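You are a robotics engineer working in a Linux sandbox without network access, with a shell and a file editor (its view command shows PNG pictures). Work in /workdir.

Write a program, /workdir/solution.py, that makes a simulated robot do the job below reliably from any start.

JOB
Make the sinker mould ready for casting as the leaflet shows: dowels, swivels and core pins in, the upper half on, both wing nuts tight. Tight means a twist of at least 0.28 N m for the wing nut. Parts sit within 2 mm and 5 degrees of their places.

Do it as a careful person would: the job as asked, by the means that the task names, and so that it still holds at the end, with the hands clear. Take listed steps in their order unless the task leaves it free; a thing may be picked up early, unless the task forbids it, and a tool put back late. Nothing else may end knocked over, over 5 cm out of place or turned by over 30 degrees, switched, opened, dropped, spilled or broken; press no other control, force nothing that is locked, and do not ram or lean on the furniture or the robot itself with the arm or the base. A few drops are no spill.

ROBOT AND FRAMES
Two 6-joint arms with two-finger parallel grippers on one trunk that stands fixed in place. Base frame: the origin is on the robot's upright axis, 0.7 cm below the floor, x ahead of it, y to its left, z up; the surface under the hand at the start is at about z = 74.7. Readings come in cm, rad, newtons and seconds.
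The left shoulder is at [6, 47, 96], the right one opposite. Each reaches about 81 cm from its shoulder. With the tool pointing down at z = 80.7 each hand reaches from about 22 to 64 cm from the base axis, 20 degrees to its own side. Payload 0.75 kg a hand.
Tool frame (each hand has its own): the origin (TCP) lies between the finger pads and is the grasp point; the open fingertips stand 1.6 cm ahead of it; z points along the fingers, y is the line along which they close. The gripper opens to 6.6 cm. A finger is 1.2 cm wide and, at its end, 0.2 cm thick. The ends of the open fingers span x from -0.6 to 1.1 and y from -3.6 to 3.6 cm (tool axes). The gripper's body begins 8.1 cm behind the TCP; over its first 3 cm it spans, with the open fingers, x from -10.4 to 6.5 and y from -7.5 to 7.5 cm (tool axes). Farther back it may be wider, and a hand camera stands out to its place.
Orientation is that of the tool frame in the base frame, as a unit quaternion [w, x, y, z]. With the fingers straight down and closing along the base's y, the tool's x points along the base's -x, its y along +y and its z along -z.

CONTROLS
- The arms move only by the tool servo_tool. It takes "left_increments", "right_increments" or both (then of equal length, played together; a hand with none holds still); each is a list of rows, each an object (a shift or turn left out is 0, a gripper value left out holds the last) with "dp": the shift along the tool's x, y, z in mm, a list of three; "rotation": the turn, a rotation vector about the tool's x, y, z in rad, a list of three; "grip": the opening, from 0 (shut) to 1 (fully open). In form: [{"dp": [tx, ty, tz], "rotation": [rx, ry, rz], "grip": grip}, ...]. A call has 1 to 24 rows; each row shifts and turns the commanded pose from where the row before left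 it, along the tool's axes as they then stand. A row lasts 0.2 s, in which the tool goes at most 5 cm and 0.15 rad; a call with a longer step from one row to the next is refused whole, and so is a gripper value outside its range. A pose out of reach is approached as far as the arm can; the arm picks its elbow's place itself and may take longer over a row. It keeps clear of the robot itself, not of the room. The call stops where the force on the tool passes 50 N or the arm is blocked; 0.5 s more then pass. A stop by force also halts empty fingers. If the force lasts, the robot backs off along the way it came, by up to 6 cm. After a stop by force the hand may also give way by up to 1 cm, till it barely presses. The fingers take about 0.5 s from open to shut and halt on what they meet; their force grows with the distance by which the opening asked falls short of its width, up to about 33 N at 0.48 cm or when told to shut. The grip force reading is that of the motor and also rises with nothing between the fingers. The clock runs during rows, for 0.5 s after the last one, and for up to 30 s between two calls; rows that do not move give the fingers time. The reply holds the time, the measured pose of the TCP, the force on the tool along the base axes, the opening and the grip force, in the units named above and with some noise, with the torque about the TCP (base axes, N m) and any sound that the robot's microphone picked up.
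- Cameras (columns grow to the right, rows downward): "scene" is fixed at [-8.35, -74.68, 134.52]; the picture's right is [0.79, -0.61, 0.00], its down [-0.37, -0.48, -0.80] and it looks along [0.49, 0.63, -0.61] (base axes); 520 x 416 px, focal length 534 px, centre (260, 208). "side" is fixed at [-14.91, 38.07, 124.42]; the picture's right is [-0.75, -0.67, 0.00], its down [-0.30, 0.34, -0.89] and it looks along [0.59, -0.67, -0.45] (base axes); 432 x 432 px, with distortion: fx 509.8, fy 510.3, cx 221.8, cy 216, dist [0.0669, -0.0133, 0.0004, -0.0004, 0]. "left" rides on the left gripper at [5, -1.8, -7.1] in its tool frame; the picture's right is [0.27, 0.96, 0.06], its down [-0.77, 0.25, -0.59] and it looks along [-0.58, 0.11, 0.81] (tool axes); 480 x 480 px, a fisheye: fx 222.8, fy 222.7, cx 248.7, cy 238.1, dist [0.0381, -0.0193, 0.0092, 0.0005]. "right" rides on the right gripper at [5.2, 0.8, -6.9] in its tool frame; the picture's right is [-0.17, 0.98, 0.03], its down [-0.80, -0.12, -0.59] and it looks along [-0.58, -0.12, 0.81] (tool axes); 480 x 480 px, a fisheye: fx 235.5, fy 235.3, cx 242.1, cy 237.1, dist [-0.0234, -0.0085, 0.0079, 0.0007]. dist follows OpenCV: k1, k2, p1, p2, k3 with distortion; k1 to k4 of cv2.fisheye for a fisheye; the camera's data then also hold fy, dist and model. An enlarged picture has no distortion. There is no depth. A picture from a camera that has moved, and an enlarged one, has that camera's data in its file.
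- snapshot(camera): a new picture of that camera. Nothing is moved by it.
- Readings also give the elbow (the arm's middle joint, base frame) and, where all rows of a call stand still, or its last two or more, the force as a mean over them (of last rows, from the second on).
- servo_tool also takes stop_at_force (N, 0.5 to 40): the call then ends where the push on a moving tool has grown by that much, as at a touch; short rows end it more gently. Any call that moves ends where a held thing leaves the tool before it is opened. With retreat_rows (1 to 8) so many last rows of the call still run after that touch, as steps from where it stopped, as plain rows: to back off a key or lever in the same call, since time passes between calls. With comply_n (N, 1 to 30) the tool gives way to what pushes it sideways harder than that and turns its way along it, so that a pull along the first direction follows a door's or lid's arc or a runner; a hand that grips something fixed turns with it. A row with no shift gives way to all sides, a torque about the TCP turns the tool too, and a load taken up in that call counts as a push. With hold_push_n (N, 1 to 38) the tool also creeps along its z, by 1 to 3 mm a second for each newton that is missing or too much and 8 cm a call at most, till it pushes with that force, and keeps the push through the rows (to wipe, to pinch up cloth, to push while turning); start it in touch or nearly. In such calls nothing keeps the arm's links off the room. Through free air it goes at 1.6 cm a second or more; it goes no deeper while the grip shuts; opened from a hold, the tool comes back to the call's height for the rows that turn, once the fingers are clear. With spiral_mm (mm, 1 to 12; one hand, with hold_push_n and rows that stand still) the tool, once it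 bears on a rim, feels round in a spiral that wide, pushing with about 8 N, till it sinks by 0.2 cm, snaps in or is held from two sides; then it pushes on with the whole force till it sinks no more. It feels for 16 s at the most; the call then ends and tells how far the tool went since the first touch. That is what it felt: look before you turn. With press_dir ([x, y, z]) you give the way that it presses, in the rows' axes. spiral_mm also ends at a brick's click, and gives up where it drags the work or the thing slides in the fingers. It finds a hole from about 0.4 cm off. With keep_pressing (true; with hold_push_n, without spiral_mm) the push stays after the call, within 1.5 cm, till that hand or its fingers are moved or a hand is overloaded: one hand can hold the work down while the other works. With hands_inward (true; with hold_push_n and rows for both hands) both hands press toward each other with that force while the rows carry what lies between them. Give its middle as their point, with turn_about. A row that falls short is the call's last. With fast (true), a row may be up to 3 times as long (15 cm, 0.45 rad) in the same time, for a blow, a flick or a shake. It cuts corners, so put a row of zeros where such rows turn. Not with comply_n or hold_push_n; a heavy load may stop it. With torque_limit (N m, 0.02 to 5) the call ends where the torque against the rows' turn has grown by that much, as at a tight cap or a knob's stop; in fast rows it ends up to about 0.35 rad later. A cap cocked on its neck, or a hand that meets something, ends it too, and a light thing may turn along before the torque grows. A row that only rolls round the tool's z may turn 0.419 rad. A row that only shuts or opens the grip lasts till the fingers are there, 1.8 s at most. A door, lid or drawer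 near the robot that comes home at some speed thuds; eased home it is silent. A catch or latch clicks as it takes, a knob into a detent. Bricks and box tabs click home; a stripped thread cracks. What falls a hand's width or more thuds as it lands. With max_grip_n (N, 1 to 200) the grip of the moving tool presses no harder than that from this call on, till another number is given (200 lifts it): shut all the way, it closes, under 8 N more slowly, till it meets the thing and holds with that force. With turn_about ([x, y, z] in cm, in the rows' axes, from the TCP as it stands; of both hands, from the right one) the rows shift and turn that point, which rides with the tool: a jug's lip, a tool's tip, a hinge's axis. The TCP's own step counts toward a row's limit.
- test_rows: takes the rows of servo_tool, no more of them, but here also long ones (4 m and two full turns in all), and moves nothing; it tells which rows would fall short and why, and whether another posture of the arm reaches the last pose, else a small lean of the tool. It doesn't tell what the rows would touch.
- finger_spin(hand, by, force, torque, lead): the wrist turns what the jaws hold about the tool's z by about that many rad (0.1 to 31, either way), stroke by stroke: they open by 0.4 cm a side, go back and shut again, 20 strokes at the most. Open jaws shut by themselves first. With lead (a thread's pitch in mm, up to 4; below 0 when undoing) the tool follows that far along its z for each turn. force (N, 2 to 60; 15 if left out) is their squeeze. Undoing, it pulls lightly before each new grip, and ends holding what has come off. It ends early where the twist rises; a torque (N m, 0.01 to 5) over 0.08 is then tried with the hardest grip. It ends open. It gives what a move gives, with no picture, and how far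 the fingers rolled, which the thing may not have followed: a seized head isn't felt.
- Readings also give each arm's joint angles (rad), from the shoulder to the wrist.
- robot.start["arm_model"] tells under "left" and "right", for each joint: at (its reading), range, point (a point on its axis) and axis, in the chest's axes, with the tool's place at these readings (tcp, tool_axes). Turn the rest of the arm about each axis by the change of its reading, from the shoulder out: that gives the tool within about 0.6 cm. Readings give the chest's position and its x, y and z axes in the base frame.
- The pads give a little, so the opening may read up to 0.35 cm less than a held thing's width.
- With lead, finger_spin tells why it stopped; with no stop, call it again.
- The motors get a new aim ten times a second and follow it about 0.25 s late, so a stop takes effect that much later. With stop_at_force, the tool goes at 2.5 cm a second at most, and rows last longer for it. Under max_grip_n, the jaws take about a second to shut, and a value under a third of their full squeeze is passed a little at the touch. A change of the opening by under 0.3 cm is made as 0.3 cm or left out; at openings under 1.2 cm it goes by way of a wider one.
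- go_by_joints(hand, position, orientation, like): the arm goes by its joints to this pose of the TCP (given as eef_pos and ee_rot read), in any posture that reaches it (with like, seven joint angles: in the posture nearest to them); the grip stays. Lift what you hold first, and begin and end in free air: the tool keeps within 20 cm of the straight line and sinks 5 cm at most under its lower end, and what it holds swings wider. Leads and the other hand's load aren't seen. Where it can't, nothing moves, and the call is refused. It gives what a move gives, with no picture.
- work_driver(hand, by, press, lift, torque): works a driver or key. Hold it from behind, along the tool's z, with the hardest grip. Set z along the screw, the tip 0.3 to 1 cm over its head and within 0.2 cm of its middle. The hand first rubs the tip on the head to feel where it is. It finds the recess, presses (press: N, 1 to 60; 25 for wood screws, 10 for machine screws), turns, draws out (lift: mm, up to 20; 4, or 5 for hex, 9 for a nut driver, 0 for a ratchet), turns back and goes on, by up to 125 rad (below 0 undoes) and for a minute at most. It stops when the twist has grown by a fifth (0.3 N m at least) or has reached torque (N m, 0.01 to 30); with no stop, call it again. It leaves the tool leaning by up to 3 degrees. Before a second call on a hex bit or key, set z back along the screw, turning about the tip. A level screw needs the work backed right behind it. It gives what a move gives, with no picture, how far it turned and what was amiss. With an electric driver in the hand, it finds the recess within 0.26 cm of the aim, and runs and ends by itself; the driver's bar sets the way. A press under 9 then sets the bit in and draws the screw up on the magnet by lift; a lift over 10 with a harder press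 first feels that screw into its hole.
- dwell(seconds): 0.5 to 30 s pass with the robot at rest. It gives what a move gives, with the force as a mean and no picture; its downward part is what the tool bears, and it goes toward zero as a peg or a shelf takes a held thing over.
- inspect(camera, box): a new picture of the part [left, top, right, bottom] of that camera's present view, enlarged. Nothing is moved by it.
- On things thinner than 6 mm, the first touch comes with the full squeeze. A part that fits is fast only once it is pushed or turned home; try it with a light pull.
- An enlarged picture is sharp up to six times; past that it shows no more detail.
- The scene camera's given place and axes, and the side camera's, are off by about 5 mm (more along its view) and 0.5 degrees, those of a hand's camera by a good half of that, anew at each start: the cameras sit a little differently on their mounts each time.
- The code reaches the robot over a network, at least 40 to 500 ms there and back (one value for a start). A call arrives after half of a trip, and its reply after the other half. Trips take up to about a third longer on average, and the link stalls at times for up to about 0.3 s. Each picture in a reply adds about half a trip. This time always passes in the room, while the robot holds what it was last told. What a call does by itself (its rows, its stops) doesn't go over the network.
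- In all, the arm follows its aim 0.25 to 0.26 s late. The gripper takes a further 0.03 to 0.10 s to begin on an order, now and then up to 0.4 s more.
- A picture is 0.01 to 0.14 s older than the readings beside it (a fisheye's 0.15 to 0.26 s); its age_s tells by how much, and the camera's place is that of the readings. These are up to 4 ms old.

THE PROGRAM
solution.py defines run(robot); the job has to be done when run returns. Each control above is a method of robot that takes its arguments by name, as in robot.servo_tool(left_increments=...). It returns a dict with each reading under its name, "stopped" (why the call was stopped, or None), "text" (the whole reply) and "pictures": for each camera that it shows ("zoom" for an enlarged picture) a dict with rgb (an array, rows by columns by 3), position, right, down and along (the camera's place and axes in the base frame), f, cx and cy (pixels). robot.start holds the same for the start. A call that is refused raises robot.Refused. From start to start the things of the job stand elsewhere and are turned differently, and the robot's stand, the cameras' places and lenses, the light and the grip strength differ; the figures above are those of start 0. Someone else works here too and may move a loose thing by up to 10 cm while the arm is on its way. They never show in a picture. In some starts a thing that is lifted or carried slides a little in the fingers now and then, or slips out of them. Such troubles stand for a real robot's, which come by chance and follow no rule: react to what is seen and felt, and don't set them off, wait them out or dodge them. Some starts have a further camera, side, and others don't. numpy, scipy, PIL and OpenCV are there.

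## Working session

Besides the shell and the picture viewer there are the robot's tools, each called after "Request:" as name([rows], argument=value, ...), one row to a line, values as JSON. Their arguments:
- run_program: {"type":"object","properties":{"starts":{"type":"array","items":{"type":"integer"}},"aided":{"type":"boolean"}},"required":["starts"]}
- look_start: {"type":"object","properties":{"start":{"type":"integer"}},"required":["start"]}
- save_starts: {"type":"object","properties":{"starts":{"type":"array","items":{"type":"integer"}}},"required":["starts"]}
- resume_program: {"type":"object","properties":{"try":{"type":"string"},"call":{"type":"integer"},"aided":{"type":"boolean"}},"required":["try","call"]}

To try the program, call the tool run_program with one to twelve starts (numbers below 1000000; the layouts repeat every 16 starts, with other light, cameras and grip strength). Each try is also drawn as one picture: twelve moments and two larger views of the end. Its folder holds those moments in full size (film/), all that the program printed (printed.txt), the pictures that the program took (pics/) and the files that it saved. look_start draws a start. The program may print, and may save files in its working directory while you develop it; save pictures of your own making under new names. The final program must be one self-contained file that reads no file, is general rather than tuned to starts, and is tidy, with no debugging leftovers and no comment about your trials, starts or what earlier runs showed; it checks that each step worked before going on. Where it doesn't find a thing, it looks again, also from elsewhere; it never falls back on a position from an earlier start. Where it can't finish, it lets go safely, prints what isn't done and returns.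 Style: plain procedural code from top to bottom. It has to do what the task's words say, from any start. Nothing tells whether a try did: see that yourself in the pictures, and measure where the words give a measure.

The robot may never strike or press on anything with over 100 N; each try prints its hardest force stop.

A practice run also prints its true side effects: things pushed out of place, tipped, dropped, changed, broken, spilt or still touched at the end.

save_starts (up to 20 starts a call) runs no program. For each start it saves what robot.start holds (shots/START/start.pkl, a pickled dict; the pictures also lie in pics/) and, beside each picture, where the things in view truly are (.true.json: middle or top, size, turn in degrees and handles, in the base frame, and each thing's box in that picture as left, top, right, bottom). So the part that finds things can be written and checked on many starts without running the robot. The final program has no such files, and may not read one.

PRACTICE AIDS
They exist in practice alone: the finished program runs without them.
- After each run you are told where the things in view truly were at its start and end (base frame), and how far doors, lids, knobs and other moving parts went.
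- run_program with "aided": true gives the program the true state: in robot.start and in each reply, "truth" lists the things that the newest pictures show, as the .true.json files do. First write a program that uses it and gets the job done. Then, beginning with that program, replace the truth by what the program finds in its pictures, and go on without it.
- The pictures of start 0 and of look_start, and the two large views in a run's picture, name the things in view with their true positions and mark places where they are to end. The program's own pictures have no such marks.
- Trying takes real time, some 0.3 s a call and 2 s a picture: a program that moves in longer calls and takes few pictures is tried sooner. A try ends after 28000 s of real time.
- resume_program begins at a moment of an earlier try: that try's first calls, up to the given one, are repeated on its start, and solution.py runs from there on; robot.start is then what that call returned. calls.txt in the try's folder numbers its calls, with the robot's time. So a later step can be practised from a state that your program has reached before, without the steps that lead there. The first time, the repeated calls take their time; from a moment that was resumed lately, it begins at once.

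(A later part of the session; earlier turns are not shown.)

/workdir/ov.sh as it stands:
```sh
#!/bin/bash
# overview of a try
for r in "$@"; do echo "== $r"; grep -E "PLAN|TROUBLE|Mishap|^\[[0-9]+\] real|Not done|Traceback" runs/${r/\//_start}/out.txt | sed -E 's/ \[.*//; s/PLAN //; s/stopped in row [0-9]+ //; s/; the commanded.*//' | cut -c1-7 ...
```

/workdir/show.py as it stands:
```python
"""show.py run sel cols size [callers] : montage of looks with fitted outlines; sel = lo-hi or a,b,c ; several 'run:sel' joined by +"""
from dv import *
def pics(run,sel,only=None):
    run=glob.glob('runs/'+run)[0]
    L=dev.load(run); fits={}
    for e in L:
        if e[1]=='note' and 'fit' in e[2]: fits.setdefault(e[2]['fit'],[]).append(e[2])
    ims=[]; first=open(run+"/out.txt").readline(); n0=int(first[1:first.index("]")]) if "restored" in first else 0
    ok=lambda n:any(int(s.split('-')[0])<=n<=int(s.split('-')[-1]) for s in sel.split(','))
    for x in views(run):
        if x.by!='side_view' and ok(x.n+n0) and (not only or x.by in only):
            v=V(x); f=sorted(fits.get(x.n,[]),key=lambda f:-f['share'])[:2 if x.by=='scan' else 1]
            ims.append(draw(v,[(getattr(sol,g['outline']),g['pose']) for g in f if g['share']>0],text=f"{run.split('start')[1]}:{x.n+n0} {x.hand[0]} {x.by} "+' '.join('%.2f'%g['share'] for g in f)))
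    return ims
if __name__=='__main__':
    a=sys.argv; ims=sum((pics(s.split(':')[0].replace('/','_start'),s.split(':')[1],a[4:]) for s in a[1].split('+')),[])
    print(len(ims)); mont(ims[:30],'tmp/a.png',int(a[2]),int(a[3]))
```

Request:
run_program(starts=[104,108,51,56,60,35,38,39,41,46,47,42], aided=true)

```text
start 104: the program ran to its end; ended at 1803 s after 821 calls; force stops 1, the hardest at 55 N; side effects: none; picture: runs/048_start104/film.png
truly, at the start (base frame, cm): upper mould half middle [57.2, 22.7, 74.1], turned -10.0 degrees; black dowel pin middle [41.2, 2.8, 74.7], turned -54.0 degrees; black dowel pin middle [39.8, -5.0, 74.7], turned -135.0 degrees; brass swivel middle [61.2, 4.2, 73.7], turned 158.0 degrees; brass swivel middle [39.4, 10.8, 73.7], turned 14.0 degrees; brass swivel middle [39.8, -8.1, 73.7], turned 73.0 degrees; red core pin middle [31.5, -20.1, 73.9], turned 144.0 degrees; red core pin middle [44.0, -23.0, 73.9], turned -157.0 degrees; wing nut middle [48.6, -14.8, 74.2], turned 76.0 degrees; wing nut middle [42.9, -15.9, 74.2], turned 55.0 degrees; dowel block middle [54.1, -18.5, 74.8], turned -94.0 degrees
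truly, at the end (base frame, cm): upper mould half middle [53.0, 0.3, 76.8], turned -95.0 degrees; black dowel pin middle [55.4, 7.1, 76.1], turned -19.0 degrees; black dowel pin middle [54.3, -6.8, 76.1], turned -169.0 degrees; brass swivel middle [51.2, 0.4, 75.9], turned 87.0 degrees; brass swivel middle [51.6, 6.0, 75.9], turned -93.0 degrees; brass swivel middle [50.8, -5.1, 75.9], turned 85.0 degrees; red core pin middle [51.5, 3.2, 75.9], turned -95.0 degrees; red core pin middle [51.0, -2.3, 75.9], turned -94.0 degrees; wing nut middle [52.4, -7.8, 78.6], turned -96.0 degrees; wing nut middle [53.6, 8.4, 78.6], turned -2.0 degrees; red hook tin middle [31.7, -52.7, 74.1], turned -96.0 degrees; silver thumb nut middle [50.9, 59.4, 74.2], turned -84.0 degrees; blue jig pack middle [54.0, -54.3, 74.1], turned 21.0 degrees; white postal box right front ear middle [40.4, -66.5, 73.4], turned to -0.0 degrees (shut 90.0, open 0.0); silver thumb nut middle [56.1, 56.6, 74.2], turned -143.0 degrees; white postal box inner wall middle [53.7, -66.3, 73.4], turned to -0.0 degrees (shut 90.0, open 0.0)
truly, parts that move: white postal box right front ear turns from 90 (shut) to 0 (open) degrees: -0 at the start, -0 to -0 on the way, -0 at the end; white postal box inner wall turns from 90 (shut) to 0 (open) degrees: -0 at the start, -0 to -0 on the way, -0 at the end; white postal box wall top turns from 90 (shut) to 0 (open) degrees: -0 at the start, -0 to -0 on the way, -0 at the end; white postal box right side turns from 90 (shut) to 0 (open) degrees: -0 at the start, -0 to -0 on the way, -0 at the end
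The mould is ready for casting.

start 108: the program ran to its end; ended at 2024 s after 842 calls; force stops 0; side effects: none; picture: runs/048_start108/film.png
truly, at the start (base frame, cm): upper mould half middle [50.4, 19.2, 74.2], turned -13.0 degrees; black dowel pin middle [51.3, -32.6, 74.8], turned 49.0 degrees; black dowel pin middle [30.8, -10.8, 74.8], turned 111.0 degrees; brass swivel middle [59.7, -12.7, 73.8], turned -158.0 degrees; brass swivel middle [60.6, -18.8, 73.8], turned -73.0 degrees; brass swivel middle [59.1, -7.0, 73.8], turned -17.0 degrees; red core pin middle [45.3, -18.1, 74.0], turned -17.0 degrees; red core pin middle [33.9, -30.4, 74.0], turned 67.0 degrees; wing nut middle [43.6, 12.6, 74.3], turned 73.0 degrees; wing nut middle [61.2, 2.0, 74.3], turned -91.0 degrees; dowel block middle [53.1, -24.3, 74.0], turned -51.0 degrees
truly, at the end (base frame, cm): 
The mould is ready for casting.

start 51: the program ran to its end; ended at 2986 s after 1235 calls; force stops 1, the hardest at 54 N; side effects: none; picture: runs/048_start51/film.png
truly, at the start (base frame, cm): upper mould half middle [52.2, 28.9, 74.5], turned 14.0 degrees; black dowel pin middle [54.2, -8.2, 75.6], turned -140.0 degrees; black dowel pin middle [44.9, 7.4, 75.1], turned -118.0 degrees; brass swivel middle [46.0, 14.1, 74.0], turned 4.0 degrees; brass swivel middle [37.8, 19.4, 74.0], turned -158.0 degrees; brass swivel middle [59.4, 16.4, 74.0], turned 116.0 degrees; red core pin middle [46.1, -17.3, 74.3], turned 97.0 degrees; red core pin middle [67.1, -31.4, 74.3], turned -178.0 degrees; wing nut middle [40.9, -4.4, 74.6], turned 148.0 degrees; wing nut middle [42.4, -10.8, 74.6], turned 57.0 degrees; dowel block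 middle [58.9, -17.6, 74.3], turned -92.0 degrees
truly, at the end (base frame, cm): upper mould half middle [56.8, 2.1, 77.2], turned -97.0 degrees; black dowel pin middle [57.8, -5.3, 76.4], turned 159.0 degrees; black dowel pin middle [59.4, 9.0, 76.4], turned -21.0 degrees; brass swivel middle [55.6, 7.9, 76.3], turned 84.0 degrees; brass swivel middle [54.9, 2.3, 76.3], turned 83.0 degrees; brass swivel middle [54.2, -3.4, 76.3], turned -96.0 degrees; red core pin middle [55.4, 5.1, 76.3], turned -97.0 degrees; red core pin middle [54.7, -0.6, 76.3], turned -96.0 degrees; wing nut middle [57.7, 10.3, 79.1], turned 70.0 degrees; wing nut middle [55.8, -6.3, 79.1], turned -42.0 degrees; red hook tin middle [35.2, -54.5, 74.4], turned -110.0 degrees; blue jig pack middle [50.1, -48.6, 74.4], turned -51.0 degrees; white postal box inner wall middle [45.3, -64.4, 73.7], turned to -0.0 degrees (shut 90.0, open 0.0); white postal box right front ear middle [33.0, -69.8, 73.7], turned to -0.0 degrees (shut 90.0, open 0.0); white postal box wall top middle [44.9, -67.6, 73.7], turned to -0.0 degrees (shut 90.0, open 0.0); white postal box front wall middle [44.5, -70.8, 73.7], turned to -0.0 degrees (shut 90.0, open 0.0)
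truly, parts that move: white postal box inner wall turns from 90 (shut) to 0 (open) degrees: -0 at the start, -0 to -0 on the way, -0 at the end; white postal box right front ear turns from 90 (shut) to 0 (open) degrees: -0 at the start, -0 to -0 on the way, -0 at the end; white postal box wall top turns from 90 (shut) to 0 (open) degrees: -0 at the start, -0 to -0 on the way, -0 at the end; white postal box front wall turns from 90 (shut) to 0 (open) degrees: -0 at the start, -0 to -0 on the way, -0 at the end; white postal box left front ear turns from 90 (shut) to 0 (open) degrees: -0 at the start, -0 to -0 on the way, -0 at the end
The mould is ready for casting.

start 56: the program ran to its end; ended at 1716 s after 810 calls; force stops 1, the hardest at 52 N; side effects: none; picture: runs/048_start56/film.png
truly, at the start (base frame, cm): upper mould half middle [57.2, 22.7, 74.1], turned -10.0 degrees; black dowel pin middle [41.2, 2.8, 74.7], turned -54.0 degrees; black dowel pin middle [39.8, -5.0, 74.7], turned -135.0 degrees; brass swivel middle [61.2, 4.2, 73.7], turned 158.0 degrees; brass swivel middle [39.4, 10.8, 73.7], turned 14.0 degrees; brass swivel middle [39.8, -8.1, 73.7], turned 73.0 degrees; red core pin middle [31.5, -20.1, 73.9], turned 144.0 degrees; red core pin middle [44.0, -23.0, 73.9], turned -157.0 degrees; wing nut middle [48.6, -14.8, 74.2], turned 76.0 degrees; wing nut middle [42.9, -15.9, 74.2], turned 55.0 degrees; dowel block middle [54.1, -18.5, 74.8], turned -94.0 degrees
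truly, at the end (base frame, cm): upper mould half middle [53.0, 0.3, 76.8], turned -94.0 degrees; black dowel pin middle [55.3, 7.2, 76.1], turned -41.0 degrees; black dowel pin middle [54.3, -6.8, 76.1], turned -122.0 degrees; brass swivel middle [51.1, 0.5, 75.9], turned 86.0 degrees; brass swivel middle [51.7, 5.9, 75.9], turned -93.0 degrees; brass swivel middle [50.7, -5.1, 75.9], turned 85.0 degrees; red core pin middle [51.4, 3.2, 75.9], turned -95.0 degrees; red core pin middle [51.1, -2.3, 75.9], turned -95.0 degrees; wing nut middle [53.6, 8.4, 78.6], turned 9.0 degrees; wing nut middle [52.4, -7.8, 78.6], turned 166.0 degrees; red hook tin middle [31.7, -52.7, 74.1], turned -96.0 degrees; silver thumb nut middle [50.9, 59.4, 74.2], turned -84.0 degrees; blue jig pack middle [54.0, -54.3, 74.1], turned 21.0 degrees; white postal box right front ear middle [40.4, -66.5, 73.4], turned to -0.0 degrees (shut 90.0, open 0.0); silver thumb nut middle [56.1, 56.6, 74.2], turned -143.0 degrees; white postal box inner wall middle [53.7, -66.3, 73.4], turned to -0.0 degrees (shut 90.0, open 0.0)
truly, parts that move: white postal box right front ear turns from 90 (shut) to 0 (open) degrees: -0 at the start, -0 to -0 on the way, -0 at the end; white postal box inner wall turns from 90 (shut) to 0 (open) degrees: -0 at the start, -0 to -0 on the way, -0 at the end; white postal box wall top turns from 90 (shut) to 0 (open) degrees: -0 at the start, -0 to -0 on the way, -0 at the end; white postal box right side turns from 90 (shut) to 0 (open) degrees: -0 at the start, -0 to -0 on the way, -0 at the end
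The mould is ready for casting.

start 60: the program ran to its end; ended at 1706 s after 825 calls; force stops 0; side effects: none; picture: runs/048_start60/film.png
truly, at the start (base frame, cm): upper mould half middle [50.4, 19.2, 74.2], turned -13.0 degrees; black dowel pin middle [51.3, -32.6, 74.8], turned 49.0 degrees; black dowel pin middle [30.8, -10.8, 74.8], turned 111.0 degrees; brass swivel middle [59.7, -12.7, 73.8], turned -158.0 degrees; brass swivel middle [60.6, -18.8, 73.8], turned -73.0 degrees; brass swivel middle [59.1, -7.0, 73.8], turned -17.0 degrees; red core pin middle [45.3, -18.2, 74.0], turned -17.0 degrees; red core pin middle [33.9, -30.4, 74.0], turned 67.0 degrees; wing nut middle [43.6, 12.6, 74.3], turned 73.0 degrees; wing nut middle [61.2, 2.0, 74.3], turned -91.0 degrees; dowel block middle [53.1, -24.3, 74.0], turned -51.0 degrees; red hook tin middle [28.8, -52.7, 74.2], turned -148.0 degrees
truly, at the end (base frame, cm): 
The mould is ready for casting.

start 35: the program ran to its end; ended at 1948 s after 925 calls; force stops 1, the hardest at 53 N; side effects: none; picture: runs/048_start35/film.png
truly, at the start (base frame, cm): upper mould half middle [52.2, 28.9, 74.5], turned 14.0 degrees; black dowel pin middle [54.2, -8.2, 75.6], turned -140.0 degrees; black dowel pin middle [44.9, 7.4, 75.1], turned -118.0 degrees; brass swivel middle [46.0, 14.1, 74.0], turned 4.0 degrees; brass swivel middle [37.8, 19.4, 74.0], turned -158.0 degrees; brass swivel middle [59.4, 16.4, 74.0], turned 116.0 degrees; red core pin middle [46.0, -17.4, 74.3], turned 97.0 degrees; red core pin middle [67.1, -31.4, 74.3], turned -178.0 degrees; wing nut middle [40.9, -4.4, 74.6], turned 148.0 degrees; wing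 nut middle [42.4, -10.8, 74.6], turned 57.0 degrees
truly, at the end (base frame, cm): upper mould half middle [56.8, 2.0, 77.2], turned -96.0 degrees; black dowel pin middle [57.8, -5.3, 76.4], turned 158.0 degrees; black dowel pin middle [59.4, 8.9, 76.4], turned -172.0 degrees; brass swivel middle [55.6, 7.8, 76.3], turned 83.0 degrees; brass swivel middle [54.8, 2.2, 76.3], turned 83.0 degrees; brass swivel middle [54.2, -3.5, 76.3], turned 83.0 degrees; red core pin middle [54.7, -0.6, 76.3], turned -97.0 degrees; red core pin middle [55.3, 5.0, 76.3], turned -96.0 degrees; wing nut middle [57.7, 10.3, 79.1], turned 82.0 degrees; wing nut middle [55.8, -6.3, 79.1], turned -18.0 degrees; red hook tin middle [35.1, -54.5, 74.4], turned -110.0 degrees; blue jig pack middle [50.0, -48.6, 74.4], turned -51.0 degrees; white postal box inner wall middle [45.2, -64.5, 73.7], turned to -0.0 degrees (shut 90.0, open 0.0); white postal box right front ear middle [33.0, -69.9, 73.7], turned to -0.0 degrees (shut 90.0, open 0.0); white postal box wall top middle [44.9, -67.6, 73.7], turned to -0.0 degrees (shut 90.0, open 0.0); white postal box front wall middle [44.5, -70.8, 73.7], turned to -0.0 degrees (shut 90.0, open 0.0)
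truly, parts that move: white postal box inner wall turns from 90 (shut) to 0 (open) degrees: -0 at the start, -0 to -0 on the way, -0 at the end; white postal box wall top turns from 90 (shut) to 0 (open) degrees: -0 at the start, -0 to -0 on the way, -0 at the end; white postal box right front ear turns from 90 (shut) to 0 (open) degrees: -0 at the start, -0 to -0 on the way, -0 at the end; white postal box front wall turns from 90 (shut) to 0 (open) degrees: -0 at the start, -0 to -0 on the way, -0 at the end
The mould is ready for casting.

start 38: the program ran to its end; ended at 1624 s after 773 calls; force stops 0; side effects: none; picture: runs/048_start38/film.png
truly, at the start (base frame, cm): upper mould half middle [46.8, 10.3, 74.2], turned -11.0 degrees; black dowel pin middle [41.9, -12.9, 74.8], turned -3.0 degrees; black dowel pin middle [60.3, -28.9, 74.8], turned 151.0 degrees; brass swivel middle [58.2, -22.2, 73.7], turned 140.0 degrees; brass swivel middle [28.4, -21.2, 73.7], turned -73.0 degrees; brass swivel middle [61.2, -35.7, 73.7], turned -136.0 degrees; red core pin middle [44.7, -7.7, 74.0], turned -115.0 degrees; red core pin middle [38.0, -19.0, 74.0], turned -131.0 degrees; wing nut middle [31.0, -5.4, 74.3], turned -104.0 degrees; wing nut middle [30.3, -16.6, 74.3], turned 163.0 degrees; dowel block middle [51.5, -30.9, 74.0], turned -53.0 degrees
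truly, at the end (base frame, cm): upper mould half middle [53.8, -10.7, 77.1], turned -104.0 degrees; black dowel pin middle [53.8, -18.5, 76.3], turned -94.0 degrees; black dowel pin middle [57.5, -3.8, 76.3], turned 121.0 degrees; brass swivel middle [51.9, -10.2, 76.2], turned -105.0 degrees; brass swivel middle [50.4, -16.1, 76.2], turned 76.0 degrees; brass swivel middle [53.3, -4.4, 76.2], turned -104.0 degrees; red core pin middle [51.2, -13.1, 76.2], turned -105.0 degrees; red core pin middle [52.7, -7.4, 76.2], turned -103.0 degrees; wing nut middle [51.6, -19.2, 79.1], turned 126.0 degrees; wing nut middle [55.9, -2.2, 79.1], turned -46.0 degrees; red hook tin middle [25.2, -57.6, 74.1], turned -57.0 degrees; blue jig pack middle [34.7, -69.1, 74.1], turned 21.0 degrees; dowel block middle [51.5, -30.9, 74.0], turned -53.0 degrees; silver thumb nut middle [60.3, 45.6, 74.3], turned -154.0 degrees; silver thumb nut middle [67.2, 44.4, 74.3], turned -99.0 degrees; white postal box right front ear middle [26.3, -81.1, 73.4], turned to -0.0 degrees (shut 90.0, open 0.0)
truly, parts that move: white postal box right front ear turns from 90 (shut) to 0 (open) degrees: -0 at the start, -0 to -0 on the way, -0 at the end; white postal box inner wall turns from 90 (shut) to 0 (open) degrees: 0 at the start, 0 to 0 on the way, 0 at the end
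The mould is ready for casting.

start 39: the program ran to its end; ended at 1879 s after 818 calls; force stops 0; side effects: none; picture: runs/048_start39/film.png
truly, at the start (base frame, cm): upper mould half middle [46.9, 3.9, 74.1], turned 94.0 degrees; black dowel pin middle [31.9, -35.3, 74.7], turned 159.0 degrees; black dowel pin middle [43.3, -26.1, 75.3], turned 73.0 degrees; brass swivel middle [30.0, -24.1, 73.6], turned -149.0 degrees; brass swivel middle [32.6, -3.3, 73.6], turned -69.0 degrees; brass swivel middle [38.5, -52.4, 73.6], turned 16.0 degrees; red core pin middle [35.1, -19.4, 73.8], turned 149.0 degrees; red core pin middle [30.6, -61.7, 73.8], turned 139.0 degrees; wing nut middle [40.4, -10.8, 74.2], turned 61.0 degrees; wing nut middle [59.3, -15.5, 74.2], turned 83.0 degrees; dowel block middle [45.3, -43.3, 73.8], turned -147.0 degrees; leaflet middle [74.7, -26.7, 86.4], turned -106.0 degrees; silver thumb nut middle [55.1, 34.0, 74.0], turned -162.0 degrees
truly, at the end (base frame, cm): upper mould half middle [47.8, -23.2, 77.0], turned -105.0 degrees; black dowel pin middle [47.8, -31.2, 76.2], turned 179.0 degrees; black dowel pin middle [51.7, -16.3, 76.2], turned -169.0 degrees; brass swivel middle [45.8, -22.7, 76.1], turned -105.0 degrees; brass swivel middle [47.4, -16.8, 76.1], turned -105.0 degrees; brass swivel middle [44.2, -28.6, 76.1], turned 75.0 degrees; red core pin middle [46.8, -19.8, 76.0], turned -105.0 degrees; red core pin middle [45.2, -25.7, 76.0], turned -105.0 degrees; wing nut middle [45.4, -31.9, 79.0], turned -101.0 degrees; wing nut middle [50.8, -15.4, 79.5], turned -71.0 degrees; dowel block middle [45.3, -43.3, 73.8], turned -147.0 degrees; silver thumb nut middle [55.1, 34.0, 74.0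], turned -162.0 degrees; red hook tin middle [18.6, -70.0, 74.0], turned -118.0 degrees; washer rest middle [64.9, 51.2, 73.8], turned -78.0 degrees; silver thumb nut middle [62.8, 31.3, 74.0], turned -79.0 degrees; blue jig pack middle [31.7, -79.5, 74.0], turned -28.0 degrees
truly, parts that move: white postal box inner wall turns from 90 (shut) to 0 (open) degrees: -0 at the start, -0 to -0 on the way, -0 at the end; white postal box wall top turns from 90 (shut) to 0 (open) degrees: -0 at the start, -0 to -0 on the way, -0 at the end; white postal box front wall turns from 90 (shut) to 0 (open) degrees: -0 at the start, -0 to -0 on the way, -0 at the end
Not done: no loose wing nut is to be seen

start 41: the program ran to its end; ended at 1688 s after 835 calls; force stops 1, the hardest at 53 N; side effects: none; picture: runs/048_start41/film.png
truly, at the start (base frame, cm): upper mould half middle [25.4, 33.2, 74.1], turned -58.0 degrees; black dowel pin middle [32.2, -9.0, 74.7], turned 55.0 degrees; black dowel pin middle [49.3, 17.4, 74.7], turned -126.0 degrees; brass swivel middle [51.2, 6.3, 73.6], turned 85.0 degrees; brass swivel middle [36.2, -16.1, 73.6], turned -139.0 degrees; brass swivel middle [36.7, -23.7, 73.6], turned 42.0 degrees; red core pin middle [25.4, 5.9, 73.9], turned -146.0 degrees; red core pin middle [29.2, -18.2, 73.9], turned -84.0 degrees; wing nut middle [23.8, -5.8, 74.2], turned -93.0 degrees; wing nut middle [55.5, -17.1, 74.2], turned 171.0 degrees; dowel block middle [47.7, -9.1, 73.9], turned -133.0 degrees; leaflet middle [65.8, 17.1, 86.5], turned -79.0 degrees
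truly, at the end (base frame, cm): upper mould half middle [39.8, 10.4, 76.8], turned -76.0 degrees; black dowel pin middle [43.3, 4.1, 76.0], turned -11.0 degrees; black dowel pin middle [39.8, 17.8, 76.0], turned -25.0 degrees; brass swivel middle [36.6, 15.5, 75.9], turned 104.0 degrees; brass swivel middle [39.4, 4.6, 75.9], turned 105.0 degrees; brass swivel middle [38.0, 10.0, 75.9], turned -76.0 degrees; red core pin middle [37.4, 12.8, 75.9], turned -76.0 degrees; red core pin middle [38.9, 7.3, 75.9], turned -76.0 degrees; wing nut middle [37.8, 18.5, 78.6], turned -115.0 degrees; wing nut middle [41.8, 2.5, 78.6], turned -135.0 degrees; red hook tin middle [42.4, -48.9, 74.0], turned -106.0 degrees; silver thumb nut middle [24.0, 65.2, 74.2], turned -43.0 degrees; blue jig pack middle [55.8, -44.8, 74.1], turned 61.0 degrees; white postal box right front ear middle [48.0, -64.4, 73.4], turned to -0.0 degrees (shut 90.0, open 0.0); silver thumb nut middle [19.6, 65.3, 74.2], turned -102.0 degrees; white postal box right side middle [44.7, -74.7, 73.4], turned to 0.0 degrees (shut 90.0, open 0.0)
truly, parts that move: white postal box right front ear turns from 90 (shut) to 0 (open) degrees: -0 at the start, -0 to -0 on the way, -0 at the end; white postal box right side turns from 90 (shut) to 0 (open) degrees: 0 at the start, 0 to 0 on the way, 0 at the end; white postal box inner wall turns from 90 (shut) to 0 (open) degrees: 0 at the start, 0 to 0 on the way, 0 at the end; white postal box wall top turns from 90 (shut) to 0 (open) degrees: -0 at the start, -0 to -0 on the way, -0 at the end
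The mould is ready for casting.

start 46: the program ran to its end; ended at 1842 s after 857 calls; force stops 1, the hardest at 54 N; side effects: none; picture: runs/048_start46/film.png
truly, at the start (base frame, cm): upper mould half middle [55.8, 24.6, 74.0], turned -100.0 degrees; black dowel pin middle [38.6, -30.4, 74.6], turned -115.0 degrees; black dowel pin middle [50.8, -14.1, 74.6], turned -166.0 degrees; brass swivel middle [39.2, 8.1, 73.5], turned 98.0 degrees; brass swivel middle [36.8, -16.3, 73.5], turned -76.0 degrees; brass swivel middle [31.8, -2.4, 73.5], turned 165.0 degrees; red core pin middle [44.1, -27.8, 73.8], turned 73.0 degrees; red core pin middle [56.9, 1.7, 73.8], turned -172.0 degrees; wing nut middle [40.1, -2.5, 74.1], turned 138.0 degrees; wing nut middle [44.2, -15.9, 74.1], turned 43.0 degrees; dowel block middle [54.6, -19.4, 73.8], turned 132.0 degrees; red hook tin middle [34.0, -56.6, 73.8], turned -79.0 degrees
truly, at the end (base frame, cm): upper mould half middle [51.3, -0.7, 77.0], turned -91.0 degrees; black dowel pin middle [53.2, -8.6, 76.2], turned -165.0 degrees; black dowel pin middle [53.3, 7.1, 76.2], turned -105.0 degrees; brass swivel middle [49.2, 5.6, 76.0], turned 90.0 degrees; brass swivel middle [49.0, -7.0, 76.0], turned -91.0 degrees; brass swivel middle [49.2, -0.7, 76.0], turned 89.0 degrees; red core pin middle [49.2, -3.8, 76.0], turned -90.0 degrees; red core pin middle [49.3, 2.4, 76.0], turned -90.0 degrees; wing nut middle [51.3, 8.5, 79.0], turned 65.0 degrees; wing nut middle [51.1, -9.8, 79.0], turned -12.0 degrees; red hook tin middle [34.0, -56.6, 73.8], turned -79.0 degrees; silver thumb nut middle [43.9, 56.0, 74.0], turned -78.0 degrees; blue jig pack middle [47.8, -58.3, 73.9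], turned -54.0 degrees; silver thumb nut middle [51.5, 55.1, 74.0], turned -76.0 degrees; white postal box inner wall middle [38.2, -68.4, 73.2], turned to -0.0 degrees (shut 90.0, open 0.0); white postal box wall top middle [38.6, -71.6, 73.2], turned to -0.0 degrees (shut 90.0, open 0.0)
truly, parts that move: white postal box inner wall turns from 90 (shut) to 0 (open) degrees: -0 at the start, -0 to -0 on the way, -0 at the end; white postal box wall top turns from 90 (shut) to 0 (open) degrees: -0 at the start, -0 to -0 on the way, -0 at the end; white postal box front wall turns from 90 (shut) to 0 (open) degrees: -0 at the start, -0 to -0 on the way, -0 at the end; white postal box right front ear turns from 90 (shut) to 0 (open) degrees: -0 at the start, -0 to -0 on the way, -0 at the end; white postal box left front ear turns from 90 (shut) to 0 (open) degrees: -0 at the start, -0 to -0 on the way, -0 at the end
The mould is ready for casting.

start 47: the program ran to its end; ended at 1789 s after 811 calls; force stops 0; side effects: none; picture: runs/048_start47/film.png
truly, at the start (base frame, cm): upper mould half middle [49.6, 26.1, 75.4], turned -35.0 degrees; black dowel pin middle [29.9, 5.4, 76.0], turned 163.0 degrees; black dowel pin middle [37.1, 5.4, 76.0], turned 0.0 degrees; brass swivel middle [38.4, 16.6, 74.9], turned -128.0 degrees; brass swivel middle [29.0, -7.8, 74.9], turned -156.0 degrees; brass swivel middle [30.4, 22.2, 74.9], turned -66.0 degrees; red core pin middle [45.9, -28.3, 75.2], turned -138.0 degrees; red core pin middle [34.6, -9.3, 75.2], turned 7.0 degrees; wing nut middle [47.9, -2.1, 75.5], turned 60.0 degrees; wing nut middle [53.4, 12.5, 75.5], turned -87.0 degrees; dowel block middle [43.5, -16.2,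 75.2], turned -151.0 degrees; red hook tin middle [25.7, -43.1, 75.3], turned -66.0 degrees; blue jig pack middle [37.3, -49.4, 75.4], turned -51.0 degrees; leaflet middle [70.2, 5.0, 87.7], turned -94.0 degrees
truly, at the end (base frame, cm): upper mould half middle [44.5, 4.8, 78.2], turned -100.0 degrees; black dowel pin middle [45.2, -2.9, 77.4], turned 126.0 degrees; black dowel pin middle [47.7, 11.8, 77.4], turned 91.0 degrees; brass swivel middle [42.7, 5.1, 77.3], turned -100.0 degrees; brass swivel middle [41.7, -0.7, 77.3], turned -100.0 degrees; brass swivel middle [43.7, 11.0, 77.3], turned -100.0 degrees; red core pin middle [42.2, 2.2, 77.3], turned -100.0 degrees; red core pin middle [43.2, 8.0, 77.3], turned -100.0 degrees; wing nut middle [43.1, -3.8, 80.2], turned 6.0 degrees; wing nut middle [46.0, 13.3, 80.2], turned -148.0 degrees; blue jig pack middle [37.3, -49.4, 75.4], turned -51.0 degrees; red hook tin middle [25.7, -43.1, 75.3], turned -66.0 degrees; white postal box inner wall middle [29.1, -60.9, 74.6], turned to -0.0 degrees (shut 90.0, open 0.0); white postal box wall top middle [28.6, -64.0, 74.6], turned to -0.0 degrees (shut 90.0, open 0.0); silver thumb nut middle [47.3, 63.1, 75.4], turned -60.0 degrees; white postal box front wall middle [28.0, -67.2, 74.6], turned to -0.0 degrees (shut 90.0, open 0.0)
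truly, parts that move: white postal box inner wall turns from 90 (shut) to 0 (open) degrees: -0 at the start, -0 to -0 on the way, -0 at the end; white postal box wall top turns from 90 (shut) to 0 (open) degrees: -0 at the start, -0 to -0 on the way, -0 at the end; white postal box front wall turns from 90 (shut) to 0 (open) degrees: -0 at the start, -0 to -0 on the way, -0 at the end; white postal box left front ear turns from 90 (shut) to 0 (open) degrees: -0 at the start, -0 to -0 on the way, -0 at the end
The mould is ready for casting.

start 42: the program ran to its end; ended at 1602 s after 734 calls; force stops 0; side effects: none; picture: runs/048_start42/film.png
truly, at the start (base frame, cm): upper mould half middle [48.8, 24.9, 73.9], turned 74.0 degrees; black dowel pin middle [25.8, -15.2, 74.4], turned 16.0 degrees; black dowel pin middle [47.3, 8.7, 75.0], turned 169.0 degrees; brass swivel middle [56.6, 8.4, 73.4], turned 124.0 degrees; brass swivel middle [43.4, 8.3, 73.4], turned -163.0 degrees; brass swivel middle [38.3, 0.6, 73.4], turned -95.0 degrees; red core pin middle [37.4, -25.6, 73.7], turned 156.0 degrees; red core pin middle [30.9, 8.4, 73.7], turned 20.0 degrees; wing nut middle [39.6, -10.0, 74.0], turned 44.0 degrees; wing nut middle [39.3, 14.2, 74.0], turned -21.0 degrees; dowel block middle [49.9, -17.4, 73.7], turned -78.0 degrees; red hook tin middle [29.4, -44.5, 73.9], turned -154.0 degrees; leaflet middle [71.4, -9.5, 86.3], turned -90.0 degrees
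truly, at the end (base frame, cm): upper mould half middle [50.3, 2.0, 76.5], turned -98.0 degrees; black dowel pin middle [51.0, -4.9, 75.7], turned -143.0 degrees; black dowel pin middle [53.0, 8.4, 75.7], turned 126.0 degrees; brass swivel middle [48.6, 2.3, 75.6], turned 82.0 degrees; brass swivel middle [49.3, 7.6, 75.6], turned 82.0 degrees; brass swivel middle [47.7, -3.0, 75.6], turned -99.0 degrees; red core pin middle [48.2, -0.4, 75.6], turned -99.0 degrees; red core pin middle [49.1, 4.9, 75.6], turned -99.0 degrees; wing nut middle [49.1, -5.7, 78.2], turned 125.0 degrees; wing nut middle [51.4, 9.8, 78.2], turned 36.0 degrees; red hook tin middle [29.4, -44.5, 73.9], turned -154.0 degrees; blue jig pack middle [37.9, -57.2, 73.9], turned 8.0 degrees; white postal box inner wall middle [36.4, -64.0, 73.2], turned to -0.0 degrees (shut 90.0, open 0.0); white postal box wall top middle [36.0, -67.1, 73.2], turned to -0.0 degrees (shut 90.0, open 0.0); silver thumb nut middle [53.2, 58.6, 74.0], turned -97.0 degrees; white postal box front wall middle [35.5, -70.3, 73.2], turned to -0.0 degrees (shut 90.0, open 0.0)
truly, parts that move: white postal box inner wall turns from 90 (shut) to 0 (open) degrees: -0 at the start, -0 to -0 on the way, -0 at the end; white postal box wall top turns from 90 (shut) to 0 (open) degrees: -0 at the start, -0 to -0 on the way, -0 at the end; white postal box front wall turns from 90 (shut) to 0 (open) degrees: -0 at the start, -0 to -0 on the way, -0 at the end; white postal box right front ear turns from 90 (shut) to 0 (open) degrees: -0 at the start, -0 to -0 on the way, -0 at the end
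The mould is ready for casting.
```

```bash
cd /workdir; for s in 104 108 51 56 60 35 38 39 41 46 47 42; do ./ov.sh 048/$s; echo; done | cut -c1-1500
```

```text
== 048/104
[121] dowel left 0.19 final 0.75 | [189] dowel right 0.19 final 0.75 | [253] swivel right 0.29 final 4.2 | [288] swivel left 0.32 final 4.2 | [315] swivel left 1.57 final 4.2 | [353] core pin right 0.28 final 1.34 | [386] core pin right 1.08 final 1.34 | [455] upper half left 2.92 relay 5.36 | [506] upper half left 1.0 final 5.36 | [539] wing nut right 0.13 final 1.58 | [666] wing nut right 1.43 relay 1.58 | [682] wing nut left 0.13 final 1.58 | [821] real 1967 cpu 179 | 

== 048/108
[119] dowel right 0.09 final 0.77 | [174] dowel left 0.44 final 0.77 | [230] swivel right 0.28 final 4.35 | [279] swivel right 0.4 final 0.86 | [313] swivel right 3.51 relay 0.86 | [340] swivel left 0.62 final 0.86 | [374] core pin right 0.11 final 1.39 | [412] core pin right 0.57 final 1.39 | [455] wing nut left 5.75 relay 0.34 | [506] upper half left 2.79 relay 5.55 | [549] upper half right 1.14 final 5.55 | [582] wing nut right 0.04 final 1.64 | [705] wing nut left 0.36 final 1.64 | [842] real 2113 cpu 168 | 

== 048/51
[142] dowel right 0.37 final 0.77 | [223] dowel left 0.32 final 0.77 | [306] swivel left 0.5 final 0.85 | [342] swivel left 0.77 final 0.85 | [403] swivel left 2.07 relay 4.31 | [418] Mishap: (left hand): the held thing left the tool | [430] swivel right 11.87 final 4.31 | [443] Mishap: (right hand): the held thing left the tool | [463] swivel right 2.79 relay 4.31 | [480] swivel right 0.62 final 4.31 | [519] swivel right 4.0 relay 4.31 | [545] swivel right 0.62 final 4.31 | [572] core pin right 1.2 final 1.37 | [607] core pin left 0.39 final 1.37 | [648] core pin right 3.26 relay 1.37 | [666] core pin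 left 0.51 final 1.37 | [732] upper half left 5.2 relay 5.5 | [784] upper half left 8.97 relay 5.5 | [842] upper half left 4.66 relay 5.5 | [895] upper half right 2.51 final 5.5 | [932] wing nut left 0.24 final 1.62 | [934] Mishap: the wing nut has turned | [937] wing nut left 0.24 final 1.62 | [1078] wing nut right 0.69 final 1.62 | [1082] Mishap: the wing nut has turned | [1085] wing nut right 0.69 final 1.62 | [1235] real 2923 cpu 331 | 

== 048/56
[118] dowel left 0.19 final 0.75 | [173] dowel right 0.19 final 0.75 | [238] swivel right 0.29 final 4.21 | [274] swivel left 0.31 final 4.21 | [287] Mishap: (left hand): the held thing left the tool | [294] swivel left 0.32 final 4.21 | [324] swivel left 11.97 final 4.21 | [358] core pin right 0.28 final 1.34 | [394] core pin right 1.08 final 1.34 | [458] upper half left 2.92 relay 5.37 | [506] upper half left 0.99 final 5.37 | [538] wing nut right 0.12 final 1.58 | [664] wing nut right 1.43 relay 1.58 | [684] wing nut left 0.13 final 1.58 | [810] real 1839 cpu 183 | 

== 048/60
[122] dowel right 0.09 final 0.77 | [172] dowel left 0.43 final 0.77 | [227] swivel right 0.29 final 4.35 | [255] swivel right 0.4 final 0.86 | [310] swivel right 5.57 relay 0.86 | [329] swivel left 0.61 final 0.86 | [365] core pin right 0.11 final 1.39 | [405] core pin right 0.57 final 1.39 | [439] wing nut left 5.73 relay 0.34 | [492] upper half left 2.74 relay 5.55 | [537] upper half right 1.12 final 5.55 | [571] wing nut right 0.04 final 1.63 | [574] Mishap: the wing nut is not where it was | [581] wing nut right 0.04 final 1.63 | [705] wing nut left 0.35 final 1.63 | [825] real 1879 cpu 193 | 

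== 048/35
[113] dowel right 0.36 final 0.77 | [171] dowel left 0.32 final 0.77 | [236] swivel left 0.5 final 0.86 | [287] swivel left 0.76 final 0.86 | [346] swivel left 2.05 relay 4.32 | [364] swivel right 0.6 final 4.32 | [396] core pin right 1.21 final 1.38 | [436] core pin right 2.87 relay 1.38 | [458] core pin left 0.18 final 1.38 | [526] upper half left 5.1 relay 5.51 | [586] upper half right 3.7 relay 5.51 | [644] upper half right 2.4 final 5.51 | [681] wing nut left 0.24 final 1.62 | [801] wing nut right 0.66 final 1.62 | [925] real 2190 cpu 235 | 

== 048/38
[145] dowel right 0.01 final 0.81 | [195] dowel right 0.46 final 0.81 | [245] swivel right 0.0 final 4.54 | [276] swivel right 0.08 final 4.54 | [305] swivel right 0.25 final 4.54 | [333] core pin right 0.0 final 1.45 | [370] core pin right 0.14 final 1.45 | [427] upper half left 3.58 relay 5.79 | [472] upper half right 1.28 final 5.79 | [504] wing nut right 0.0 final 1.71 | [613] wing nut right 0.63 final 1.71 | [773] real 1788 cpu 145 | 

== 048/39
[121] dowel right 0.07 final 0.82 | [174] dowel right 0.0 final 0.82 | [228] swivel right 0.0 final 4.64 | (x2) [283] swivel right 0.01 final 4.64 | [309] core pin right 0.0 final 1.48 | (x2) [396] upper half left 3.38 relay 5.92 | [440] upper half right 0.0 final 5.92 | [472] wing nut right 0.0 final 1.74 | [589] wing nut right 0.46 final 1.74 | [636] Mishap: the wing nut is not on its stud | [817] Not done: no loose wing nut is to be seen | [818] real 2024 cpu 203 | 

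== 048/41
[202] dowel left 0.0 final 0.75 | [250] dowel left 0.1 final 0.75 | [306] swivel left 0.26 final 4.25 | [340] swivel right 0.48 final 0.84 | [393] swivel right 0.6 final 4.25 | [427] core pin left 0.35 final 1.35 | [466] core pin right 0.85 final 1.35 | [505] core pin left 0.0 final 1.35 | [567] upper half left 0.38 final 5.42 | [600] wing nut right 0.18 final 1.6 | [718] wing nut left 0.74 final 3.64 | [721] Mishap: the wing nut has turned | [724] wing nut left 0.75 final 3.64 | [835] real 1971 cpu 215 | 

== 048/46
[155] dowel right 0.1 final 0.84 | [213] dowel right 0.98 final 0.84 | [280] swivel right 0.07 final 4.73 | [286] Mishap: the swivel is not where it was | [298] swivel right 0.07 final 4.73 | [330] swivel left 0.11 final 4.73 | [365] swivel right 0.53 final 4.73 | [397] core pin right 0.07 final 1.51 | [426] core pin left 14.33 final 1.51 | [442] Mishap: the fingers missed the core pin | [453] core pin left 14.94 relay 0.32 | [468] Mishap: the fingers missed the core pin | [478] core pin left 8.1 relay 0.32 | [493] Mishap: the fingers missed the core pin | [496] core pin left 16.63 final 1.51 | [513] Mishap: the fingers missed the core pin | [517] core pin left 15.85 final 1.51 | [577] upper half left 1.68 final 6.03 | [612] wing nut right 0.05 final 1.78 | [728] wing nut left 0.08 final 1.78 | [857] real 2156 cpu 260 | 

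== 048/47
[134] dowel left 0.0 final 0.8 | [190] dowel right 0.06 final 0.8 | [245] swivel left 0.0 final 4.49 | [282] swivel right 0.16 final 4.49 | [335] swivel left 0.31 final 0.89 | [399] core pin right 0.25 final 1.43 | [432] core pin left 0.98 final 1.43 | [483] upper half left 0.05 final 5.73 | [518] wing nut left 0.07 final 1.69 | [665] wing nut right 5.24 relay 0.35 | [667] Mishap: the wing nut is not where it was | [674] wing nut right 0.4 final 1.69 | [811] real 2019 cpu 206 | 

== 048/42
[159] dowel left 0.1 final 0.72 | [216] dowel right 0.33 final 0.72 | [266] swivel left 0.16 final 4.06 | [296] swivel right 0.18 final 4.06 | [330] swivel left 3.88 relay 1.17 | [351] swivel left 0.27 final 4.06 | [377] core pin left 0.07 final 1.29 | [379] Mishap: the core pin is not where it was | [386] core pin right 0.31 final 1.29 | [419] core pin left 0.34 final 1.29 | [476] upper half left 0.49 final 5.17 | [510] wing nut left 0.05 final 1.52 | [617] wing nut right 0.1 final 1.52 | [734] real 1647 cpu 153 | 
```

```bash
cd /workdir && grep -v settle runs/048_start39/out.txt | tail -62 | cut -c1-170
```

```text
[602]  convey [3.1 3.7 4.3 4.8 5.2 5.5 5.7 6.1 6.5 6.6 7.3 7.3]
[604]  held [ 0.048  0.011  0.178  0.006 -0.023  0.001] 0.43 0.68 1.52 w [-0.045  0.055 -0.171] ('T', [50.2, -14.7, 82.6], 19.0, 3)
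[605]  mould [-0.038  0.078  0.029  0.001  0.001  0.   ] 0.88
[616]    press 4 [-0.006  0.136  0.106] 3.714 [5.7, 4.1, 5.9]
[617]    press 7 [0.016 0.104 0.103] 3.716 [5.8, 3.3, 8.8]
[620]  held [ 0.446 -0.001  0.657 -0.007 -0.     0.022] 0.33 0.74 0.26 w [-0.     0.008 -0.793] ('T', [50.8, -14.7, 81.4], 15.0, 55)
[627]    press 4 [ 0.11  -0.045  0.076] 2.946 [4.5, 2.6, 2.0]
[628]    press 7 [ 0.085 -0.039  0.079] 2.924 [-1.2, -1.0, 13.2]
[629]    rub [ 0.147  0.196 -0.019  0.001 -0.008  0.017] 2.905 [-3.6, -5.0, 6.0]
[634]  nut [-0.189  0.333  2.885] 50 0.27
[636]  nut [0.124 0.079 2.855] 77 0.19
[636] Mishap: the wing nut is not on its stud
[652] candidate wing nut 0.55
[654]  seen wing nut [-28.62  -14.354  -2.028] [ 0.    0.    0.    0.    0.   -0.07] 0.0
[656]  pinpoint wing nut [-28.62  -14.354  -2.028] [0. 0. 0. 0. 0. 0.] 0.0 0 ('T', [50.8, -15.4, 79.5], -71.0, 60)
[656] candidate wing nut 0.49
[658]  seen wing nut [-28.646 -23.972  -2.028] [ 0.    0.    0.    0.   -0.   -0.07] 0.0
[660]  pinpoint wing nut [-28.646 -23.972  -2.028] [0. 0. 0. 0. 0. 0.] 0.0 0 ('T', [50.8, -15.4, 79.5], -71.0, 60)
[660] candidate wing nut 0.52
[662]  seen wing nut [-28.654 -19.289  -2.028] [ 0.    0.    0.    0.    0.   -0.07] 0.0
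[664]  pinpoint wing nut [-28.654 -19.289  -2.028] [0. 0. 0. 0. 0. 0.] 0.0 0 ('T', [50.8, -15.4, 79.5], -71.0, 60)
[664] candidate wing nut 0.49
[666]  seen wing nut [-28.751 -18.631  -1.796] [ 0.    0.    0.    0.   -0.   -0.07] 0.0
[668]  pinpoint wing nut [-28.751 -18.631  -1.796] [0. 0. 0. 0. 0. 0.] 0.0 0 ('T', [50.8, -15.4, 79.5], -71.0, 60)
[668] candidate wing nut 0.5
[670]  seen wing nut [-28.706 -20.761  -2.028] [ 0.    0.    0.    0.   -0.   -0.07] 0.0
[672]  pinpoint wing nut [-28.706 -20.761  -2.028] [0. 0. 0. 0. 0. 0.] 0.0 0 ('T', [50.8, -15.4, 79.5], -71.0, 60)
[672] candidate wing nut 0.52
[674]  seen wing nut [-28.713 -17.815  -1.796] [ 0.    0.    0.   -0.   -0.   -0.07] 0.0
[676]  pinpoint wing nut [-28.713 -17.815  -1.796] [0. 0. 0. 0. 0. 0.] 0.0 0 ('T', [50.8, -15.4, 79.5], -71.0, 60)
[676] candidate wing nut 0.53
[678]  seen wing nut [-28.612 -11.2    -2.028] [ 0.    0.    0.    0.    0.   -0.07] 0.0
[680]  pinpoint wing nut [-28.612 -11.2    -2.028] [0. 0. 0. 0. 0. 0.] 0.0 0 ('T', [50.8, -15.4, 79.5], -71.0, 60)
[702] candidate wing nut 0.49
[704]  seen wing nut [-27.503 -28.62   -2.028] [ 0.026 -0.134  0.     0.001  0.    -0.148] 0.2
[706]  pinpoint wing nut [-27.529 -28.486  -2.028] [0. 0. 0. 0. 0. 0.] 0.0 0 ('T', [50.8, -15.4, 79.5], -71.0, 60)
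[706] candidate wing nut 0.52
[708]  seen wing nut [-28.128 -26.615  -1.796] [ 0.63   0.191 -0.     0.     0.     0.009] 0.14
[710]  pinpoint wing nut [-28.758 -26.806  -1.796] [0. 0. 0. 0. 0. 0.] 0.0 0 ('T', [50.8, -15.4, 79.5], -71.0, 60)
[710] candidate wing nut 0.52
[712]  seen wing nut [-28.259 -28.598  -2.028] [-0.283 -0.456 -0.    -0.     0.001 -0.068] 0.27
[714]  pinpoint wing nut [-27.977 -28.143  -2.028] [0. 0. 0. 0. 0. 0.] 0.0 0 ('T', [50.8, -15.4, 79.5], -71.0, 60)
[714] candidate wing nut 0.58
[716]  seen wing nut [-28.552 -28.039  -2.028] [ 0.665 -0.417  0.    -0.001 -0.    -0.042] 0.32
[718]  pinpoint wing nut [-29.217 -27.622  -2.028] [0. 0. 0. 0. 0. 0.] 0.0 0 ('T', [50.8, -15.4, 79.5], -71.0, 60)
[744] candidate wing nut 0.51
[746]  seen wing nut [-28.964   1.521  -1.796] [-0.056  0.611 -0.    -0.     0.003 -0.099] 0.16
[748]  pinpoint wing nut [-28.909   0.91   -1.796] [0. 0. 0. 0. 0. 0.] 0.0 0 ('T', [50.8, -15.4, 79.5], -71.0, 60)
[748] candidate wing nut 0.51
[750]  seen wing nut [-28.928  -2.432  -1.796] [ 0.    0.    0.    0.   -0.   -0.07] 0.0
[752]  pinpoint wing nut [-28.928  -2.432  -1.796] [0. 0. 0. 0. 0. 0.] 0.0 0 ('T', [50.8, -15.4, 79.5], -71.0, 60)
[752] candidate wing nut 0.56
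[754]  seen wing nut [-28.879   4.48   -1.796] [ 0.    0.    0.    0.   -0.   -0.07] 0.0
[756]  pinpoint wing nut [-28.879   4.48   -1.796] [0. 0. 0. 0. 0. 0.] 0.0 0 ('T', [50.8, -15.4, 79.5], -71.0, 60)
[756] candidate wing nut 0.5
[758]  seen wing nut [-28.953  -3.782  -1.796] [ 0.    0.    0.    0.    0.   -0.07] 0.0
[760]  pinpoint wing nut [-28.953  -3.782  -1.796] [0. 0. 0. 0. 0. 0.] 0.0 0 ('T', [50.8, -15.4, 79.5], -71.0, 60)
[770] candidate wing nut 0.49
[772]  seen wing nut [-28.052 -14.875  -2.028] [ 0.    0.    0.    0.   -0.   -0.07] 0.0
[774]  pinpoint wing nut [-28.052 -14.875  -2.028] [0. 0. 0. 0. 0. 0.] 0.0 0 ('T', [50.8, -15.4, 79.5], -71.0, 60)
[817] Not done: no loose wing nut is to be seen
[818] real 2024 cpu 203
```

```bash
cd /workdir && awk '/^\[589\]/{f=1} f' runs/048_start39/out.txt | head -50 | cut -c1-170; python3 show.py 048/39:598-645 4 380
```

```text
[589] PLAN wing nut right 0.46 final 1.74 [ 0.35  1.09  0.93  0.71  0.98 -1.49] [ 0.72  0.6   1.7  -0.8   0.41  1.12] [-8.8 -0.3]
[591]  seen wing nut [-10.427   9.138  -2.914] [-0.003 -0.004  0.001 -0.001  0.003  0.002] 0.85
[593]  seen wing nut [-10.43    9.088  -2.913] [-0.004 -0.05   0.001  0.002  0.002 -0.005] 0.86
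[594]    settle [ 0.04  -0.092 -0.101] [-0.2  0.  -0.4] 0.5
[595]    settle [ 0.061 -0.068 -0.217] [-0.1 -0.4  0.2] 1.7
[596]    settle [-0.087  0.089  0.088] [-0.1 -0.2  0.4] 4.2
[597]    settle [-0.072  0.071  0.088] [ 0.1 -0.2  0.3] 2.8
[598]    settle [-0.041 -0.097  0.092] [-0.5 -0.3  0.5] 0.3
[599]    settle [ 0.005 -0.083  0.024] [-0.5 -0.6  0.3] 0.0
[600]  gripped 1.63 1.74 [ 0.019 -0.083  0.015] [-0.072  0.074  0.045  0.009  0.014 -0.006]
[602]  held [ 0.015  0.032  0.004 -0.001  0.005 -0.007] 0.88 0.88 1.63 w [ 0.014 -0.03  -0.013] ('T', [59.1, -15.5, 76.9], 84.0, 0)
[602]  convey [3.1 3.7 4.3 4.8 5.2 5.5 5.7 6.1 6.5 6.6 7.3 7.3]
[604]  held [ 0.048  0.011  0.178  0.006 -0.023  0.001] 0.43 0.68 1.52 w [-0.045  0.055 -0.171] ('T', [50.2, -14.7, 82.6], 19.0, 3)
[605]  mould [-0.038  0.078  0.029  0.001  0.001  0.   ] 0.88
[606]    settle [ 0.019  0.103 -0.277] [-0.1  0.3  0.4] 0.7
[607]    settle [ 0.22  -0.013 -0.302] [-0.7 -0.7  0.3] -0.5
[608]    settle [-0.067  0.018 -0.133] [-0.6 -0.4  0.3] -0.9
[609]    settle [-0.09  -0.023  0.023] [-0.1  0.1  0.1] 2.0
[610]    settle [-0.087  0.016  0.051] [-0.1  0.1 -0. ] -0.9
[611]    settle [0.016 0.012 0.025] [-0.1 -0.2 -0.1] -0.7
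[611]    settle [ 0.016  0.012 -0.275] [-0.1 -0.2 -0.1] -0.7
[612]    settle [ 0.108 -0.251 -0.779] [-1.2 -1.2 -0.5] 2.2
[613]    settle [ 0.136 -0.32   0.448] [-1.1 -1.  -0.9] 12.6
[614]    settle [ 0.072 -0.222 -0.807] [-0.4 -0.7 -1.1] -1.2
[616]    press 4 [-0.006  0.136  0.106] 3.714 [5.7, 4.1, 5.9]
[617]    press 7 [0.016 0.104 0.103] 3.716 [5.8, 3.3, 8.8]
[620]  held [ 0.446 -0.001  0.657 -0.007 -0.     0.022] 0.33 0.74 0.26 w [-0.     0.008 -0.793] ('T', [50.8, -14.7, 81.4], 15.0, 55)
[621]    settle [ 0.055 -0.037 -0.534] [-0.1 -0.1 -0. ] 0.5
[622]    settle [ 0.014  0.012 -0.077] [ 0.2  0.2 -0.2] 0.6
[623]    settle [ 0.073 -0.03  -0.1  ] [-0.3 -0.1 -0.3] -0.1
[624]    settle [ 0.03  -0.026 -0.051] [ 0.2 -0.3  0.2] -1.4
[624]    settle [ 0.03  -0.026 -0.351] [ 0.2 -0.3  0.2] -1.4
[625]    settle [-0.014 -0.061 -0.172] [-0.7 -0.6 -0.6] -0.6
[626]    settle [ 0.005 -0.032 -0.079] [-0.9 -0.8 -0.9] 0.3
[627]    press 4 [ 0.11  -0.045  0.076] 2.946 [4.5, 2.6, 2.0]
[628]    press 7 [ 0.085 -0.039  0.079] 2.924 [-1.2, -1.0, 13.2]
[629]    rub [ 0.147  0.196 -0.019  0.001 -0.008  0.017] 2.905 [-3.6, -5.0, 6.0]
[634]  nut [-0.189  0.333  2.885] 50 0.27
[636]  nut [0.124 0.079 2.855] 77 0.19
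[636] Mishap: the wing nut is not on its stud
[652] candidate wing nut 0.55
[654]  seen wing nut [-28.62  -14.354  -2.028] [ 0.    0.    0.    0.    0.   -0.07] 0.0
[656]  pinpoint wing nut [-28.62  -14.354  -2.028] [0. 0. 0. 0. 0. 0.] 0.0 0 ('T', [50.8, -15.4, 79.5], -71.0, 60)
[656] candidate wing nut 0.49
[658]  seen wing nut [-28.646 -23.972  -2.028] [ 0.    0.    0.    0.   -0.   -0.07] 0.0
[660]  pinpoint wing nut [-28.646 -23.972  -2.028] [0. 0. 0. 0. 0. 0.] 0.0 0 ('T', [50.8, -15.4, 79.5], -71.0, 60)
[660] candidate wing nut 0.52
[662]  seen wing nut [-28.654 -19.289  -2.028] [ 0.    0.    0.    0.    0.   -0.07] 0.0
[664]  pinpoint wing nut [-28.654 -19.289  -2.028] [0. 0. 0. 0. 0. 0.] 0.0 0 ('T', [50.8, -15.4, 79.5], -71.0, 60)
[664] candidate wing nut 0.49
9
```

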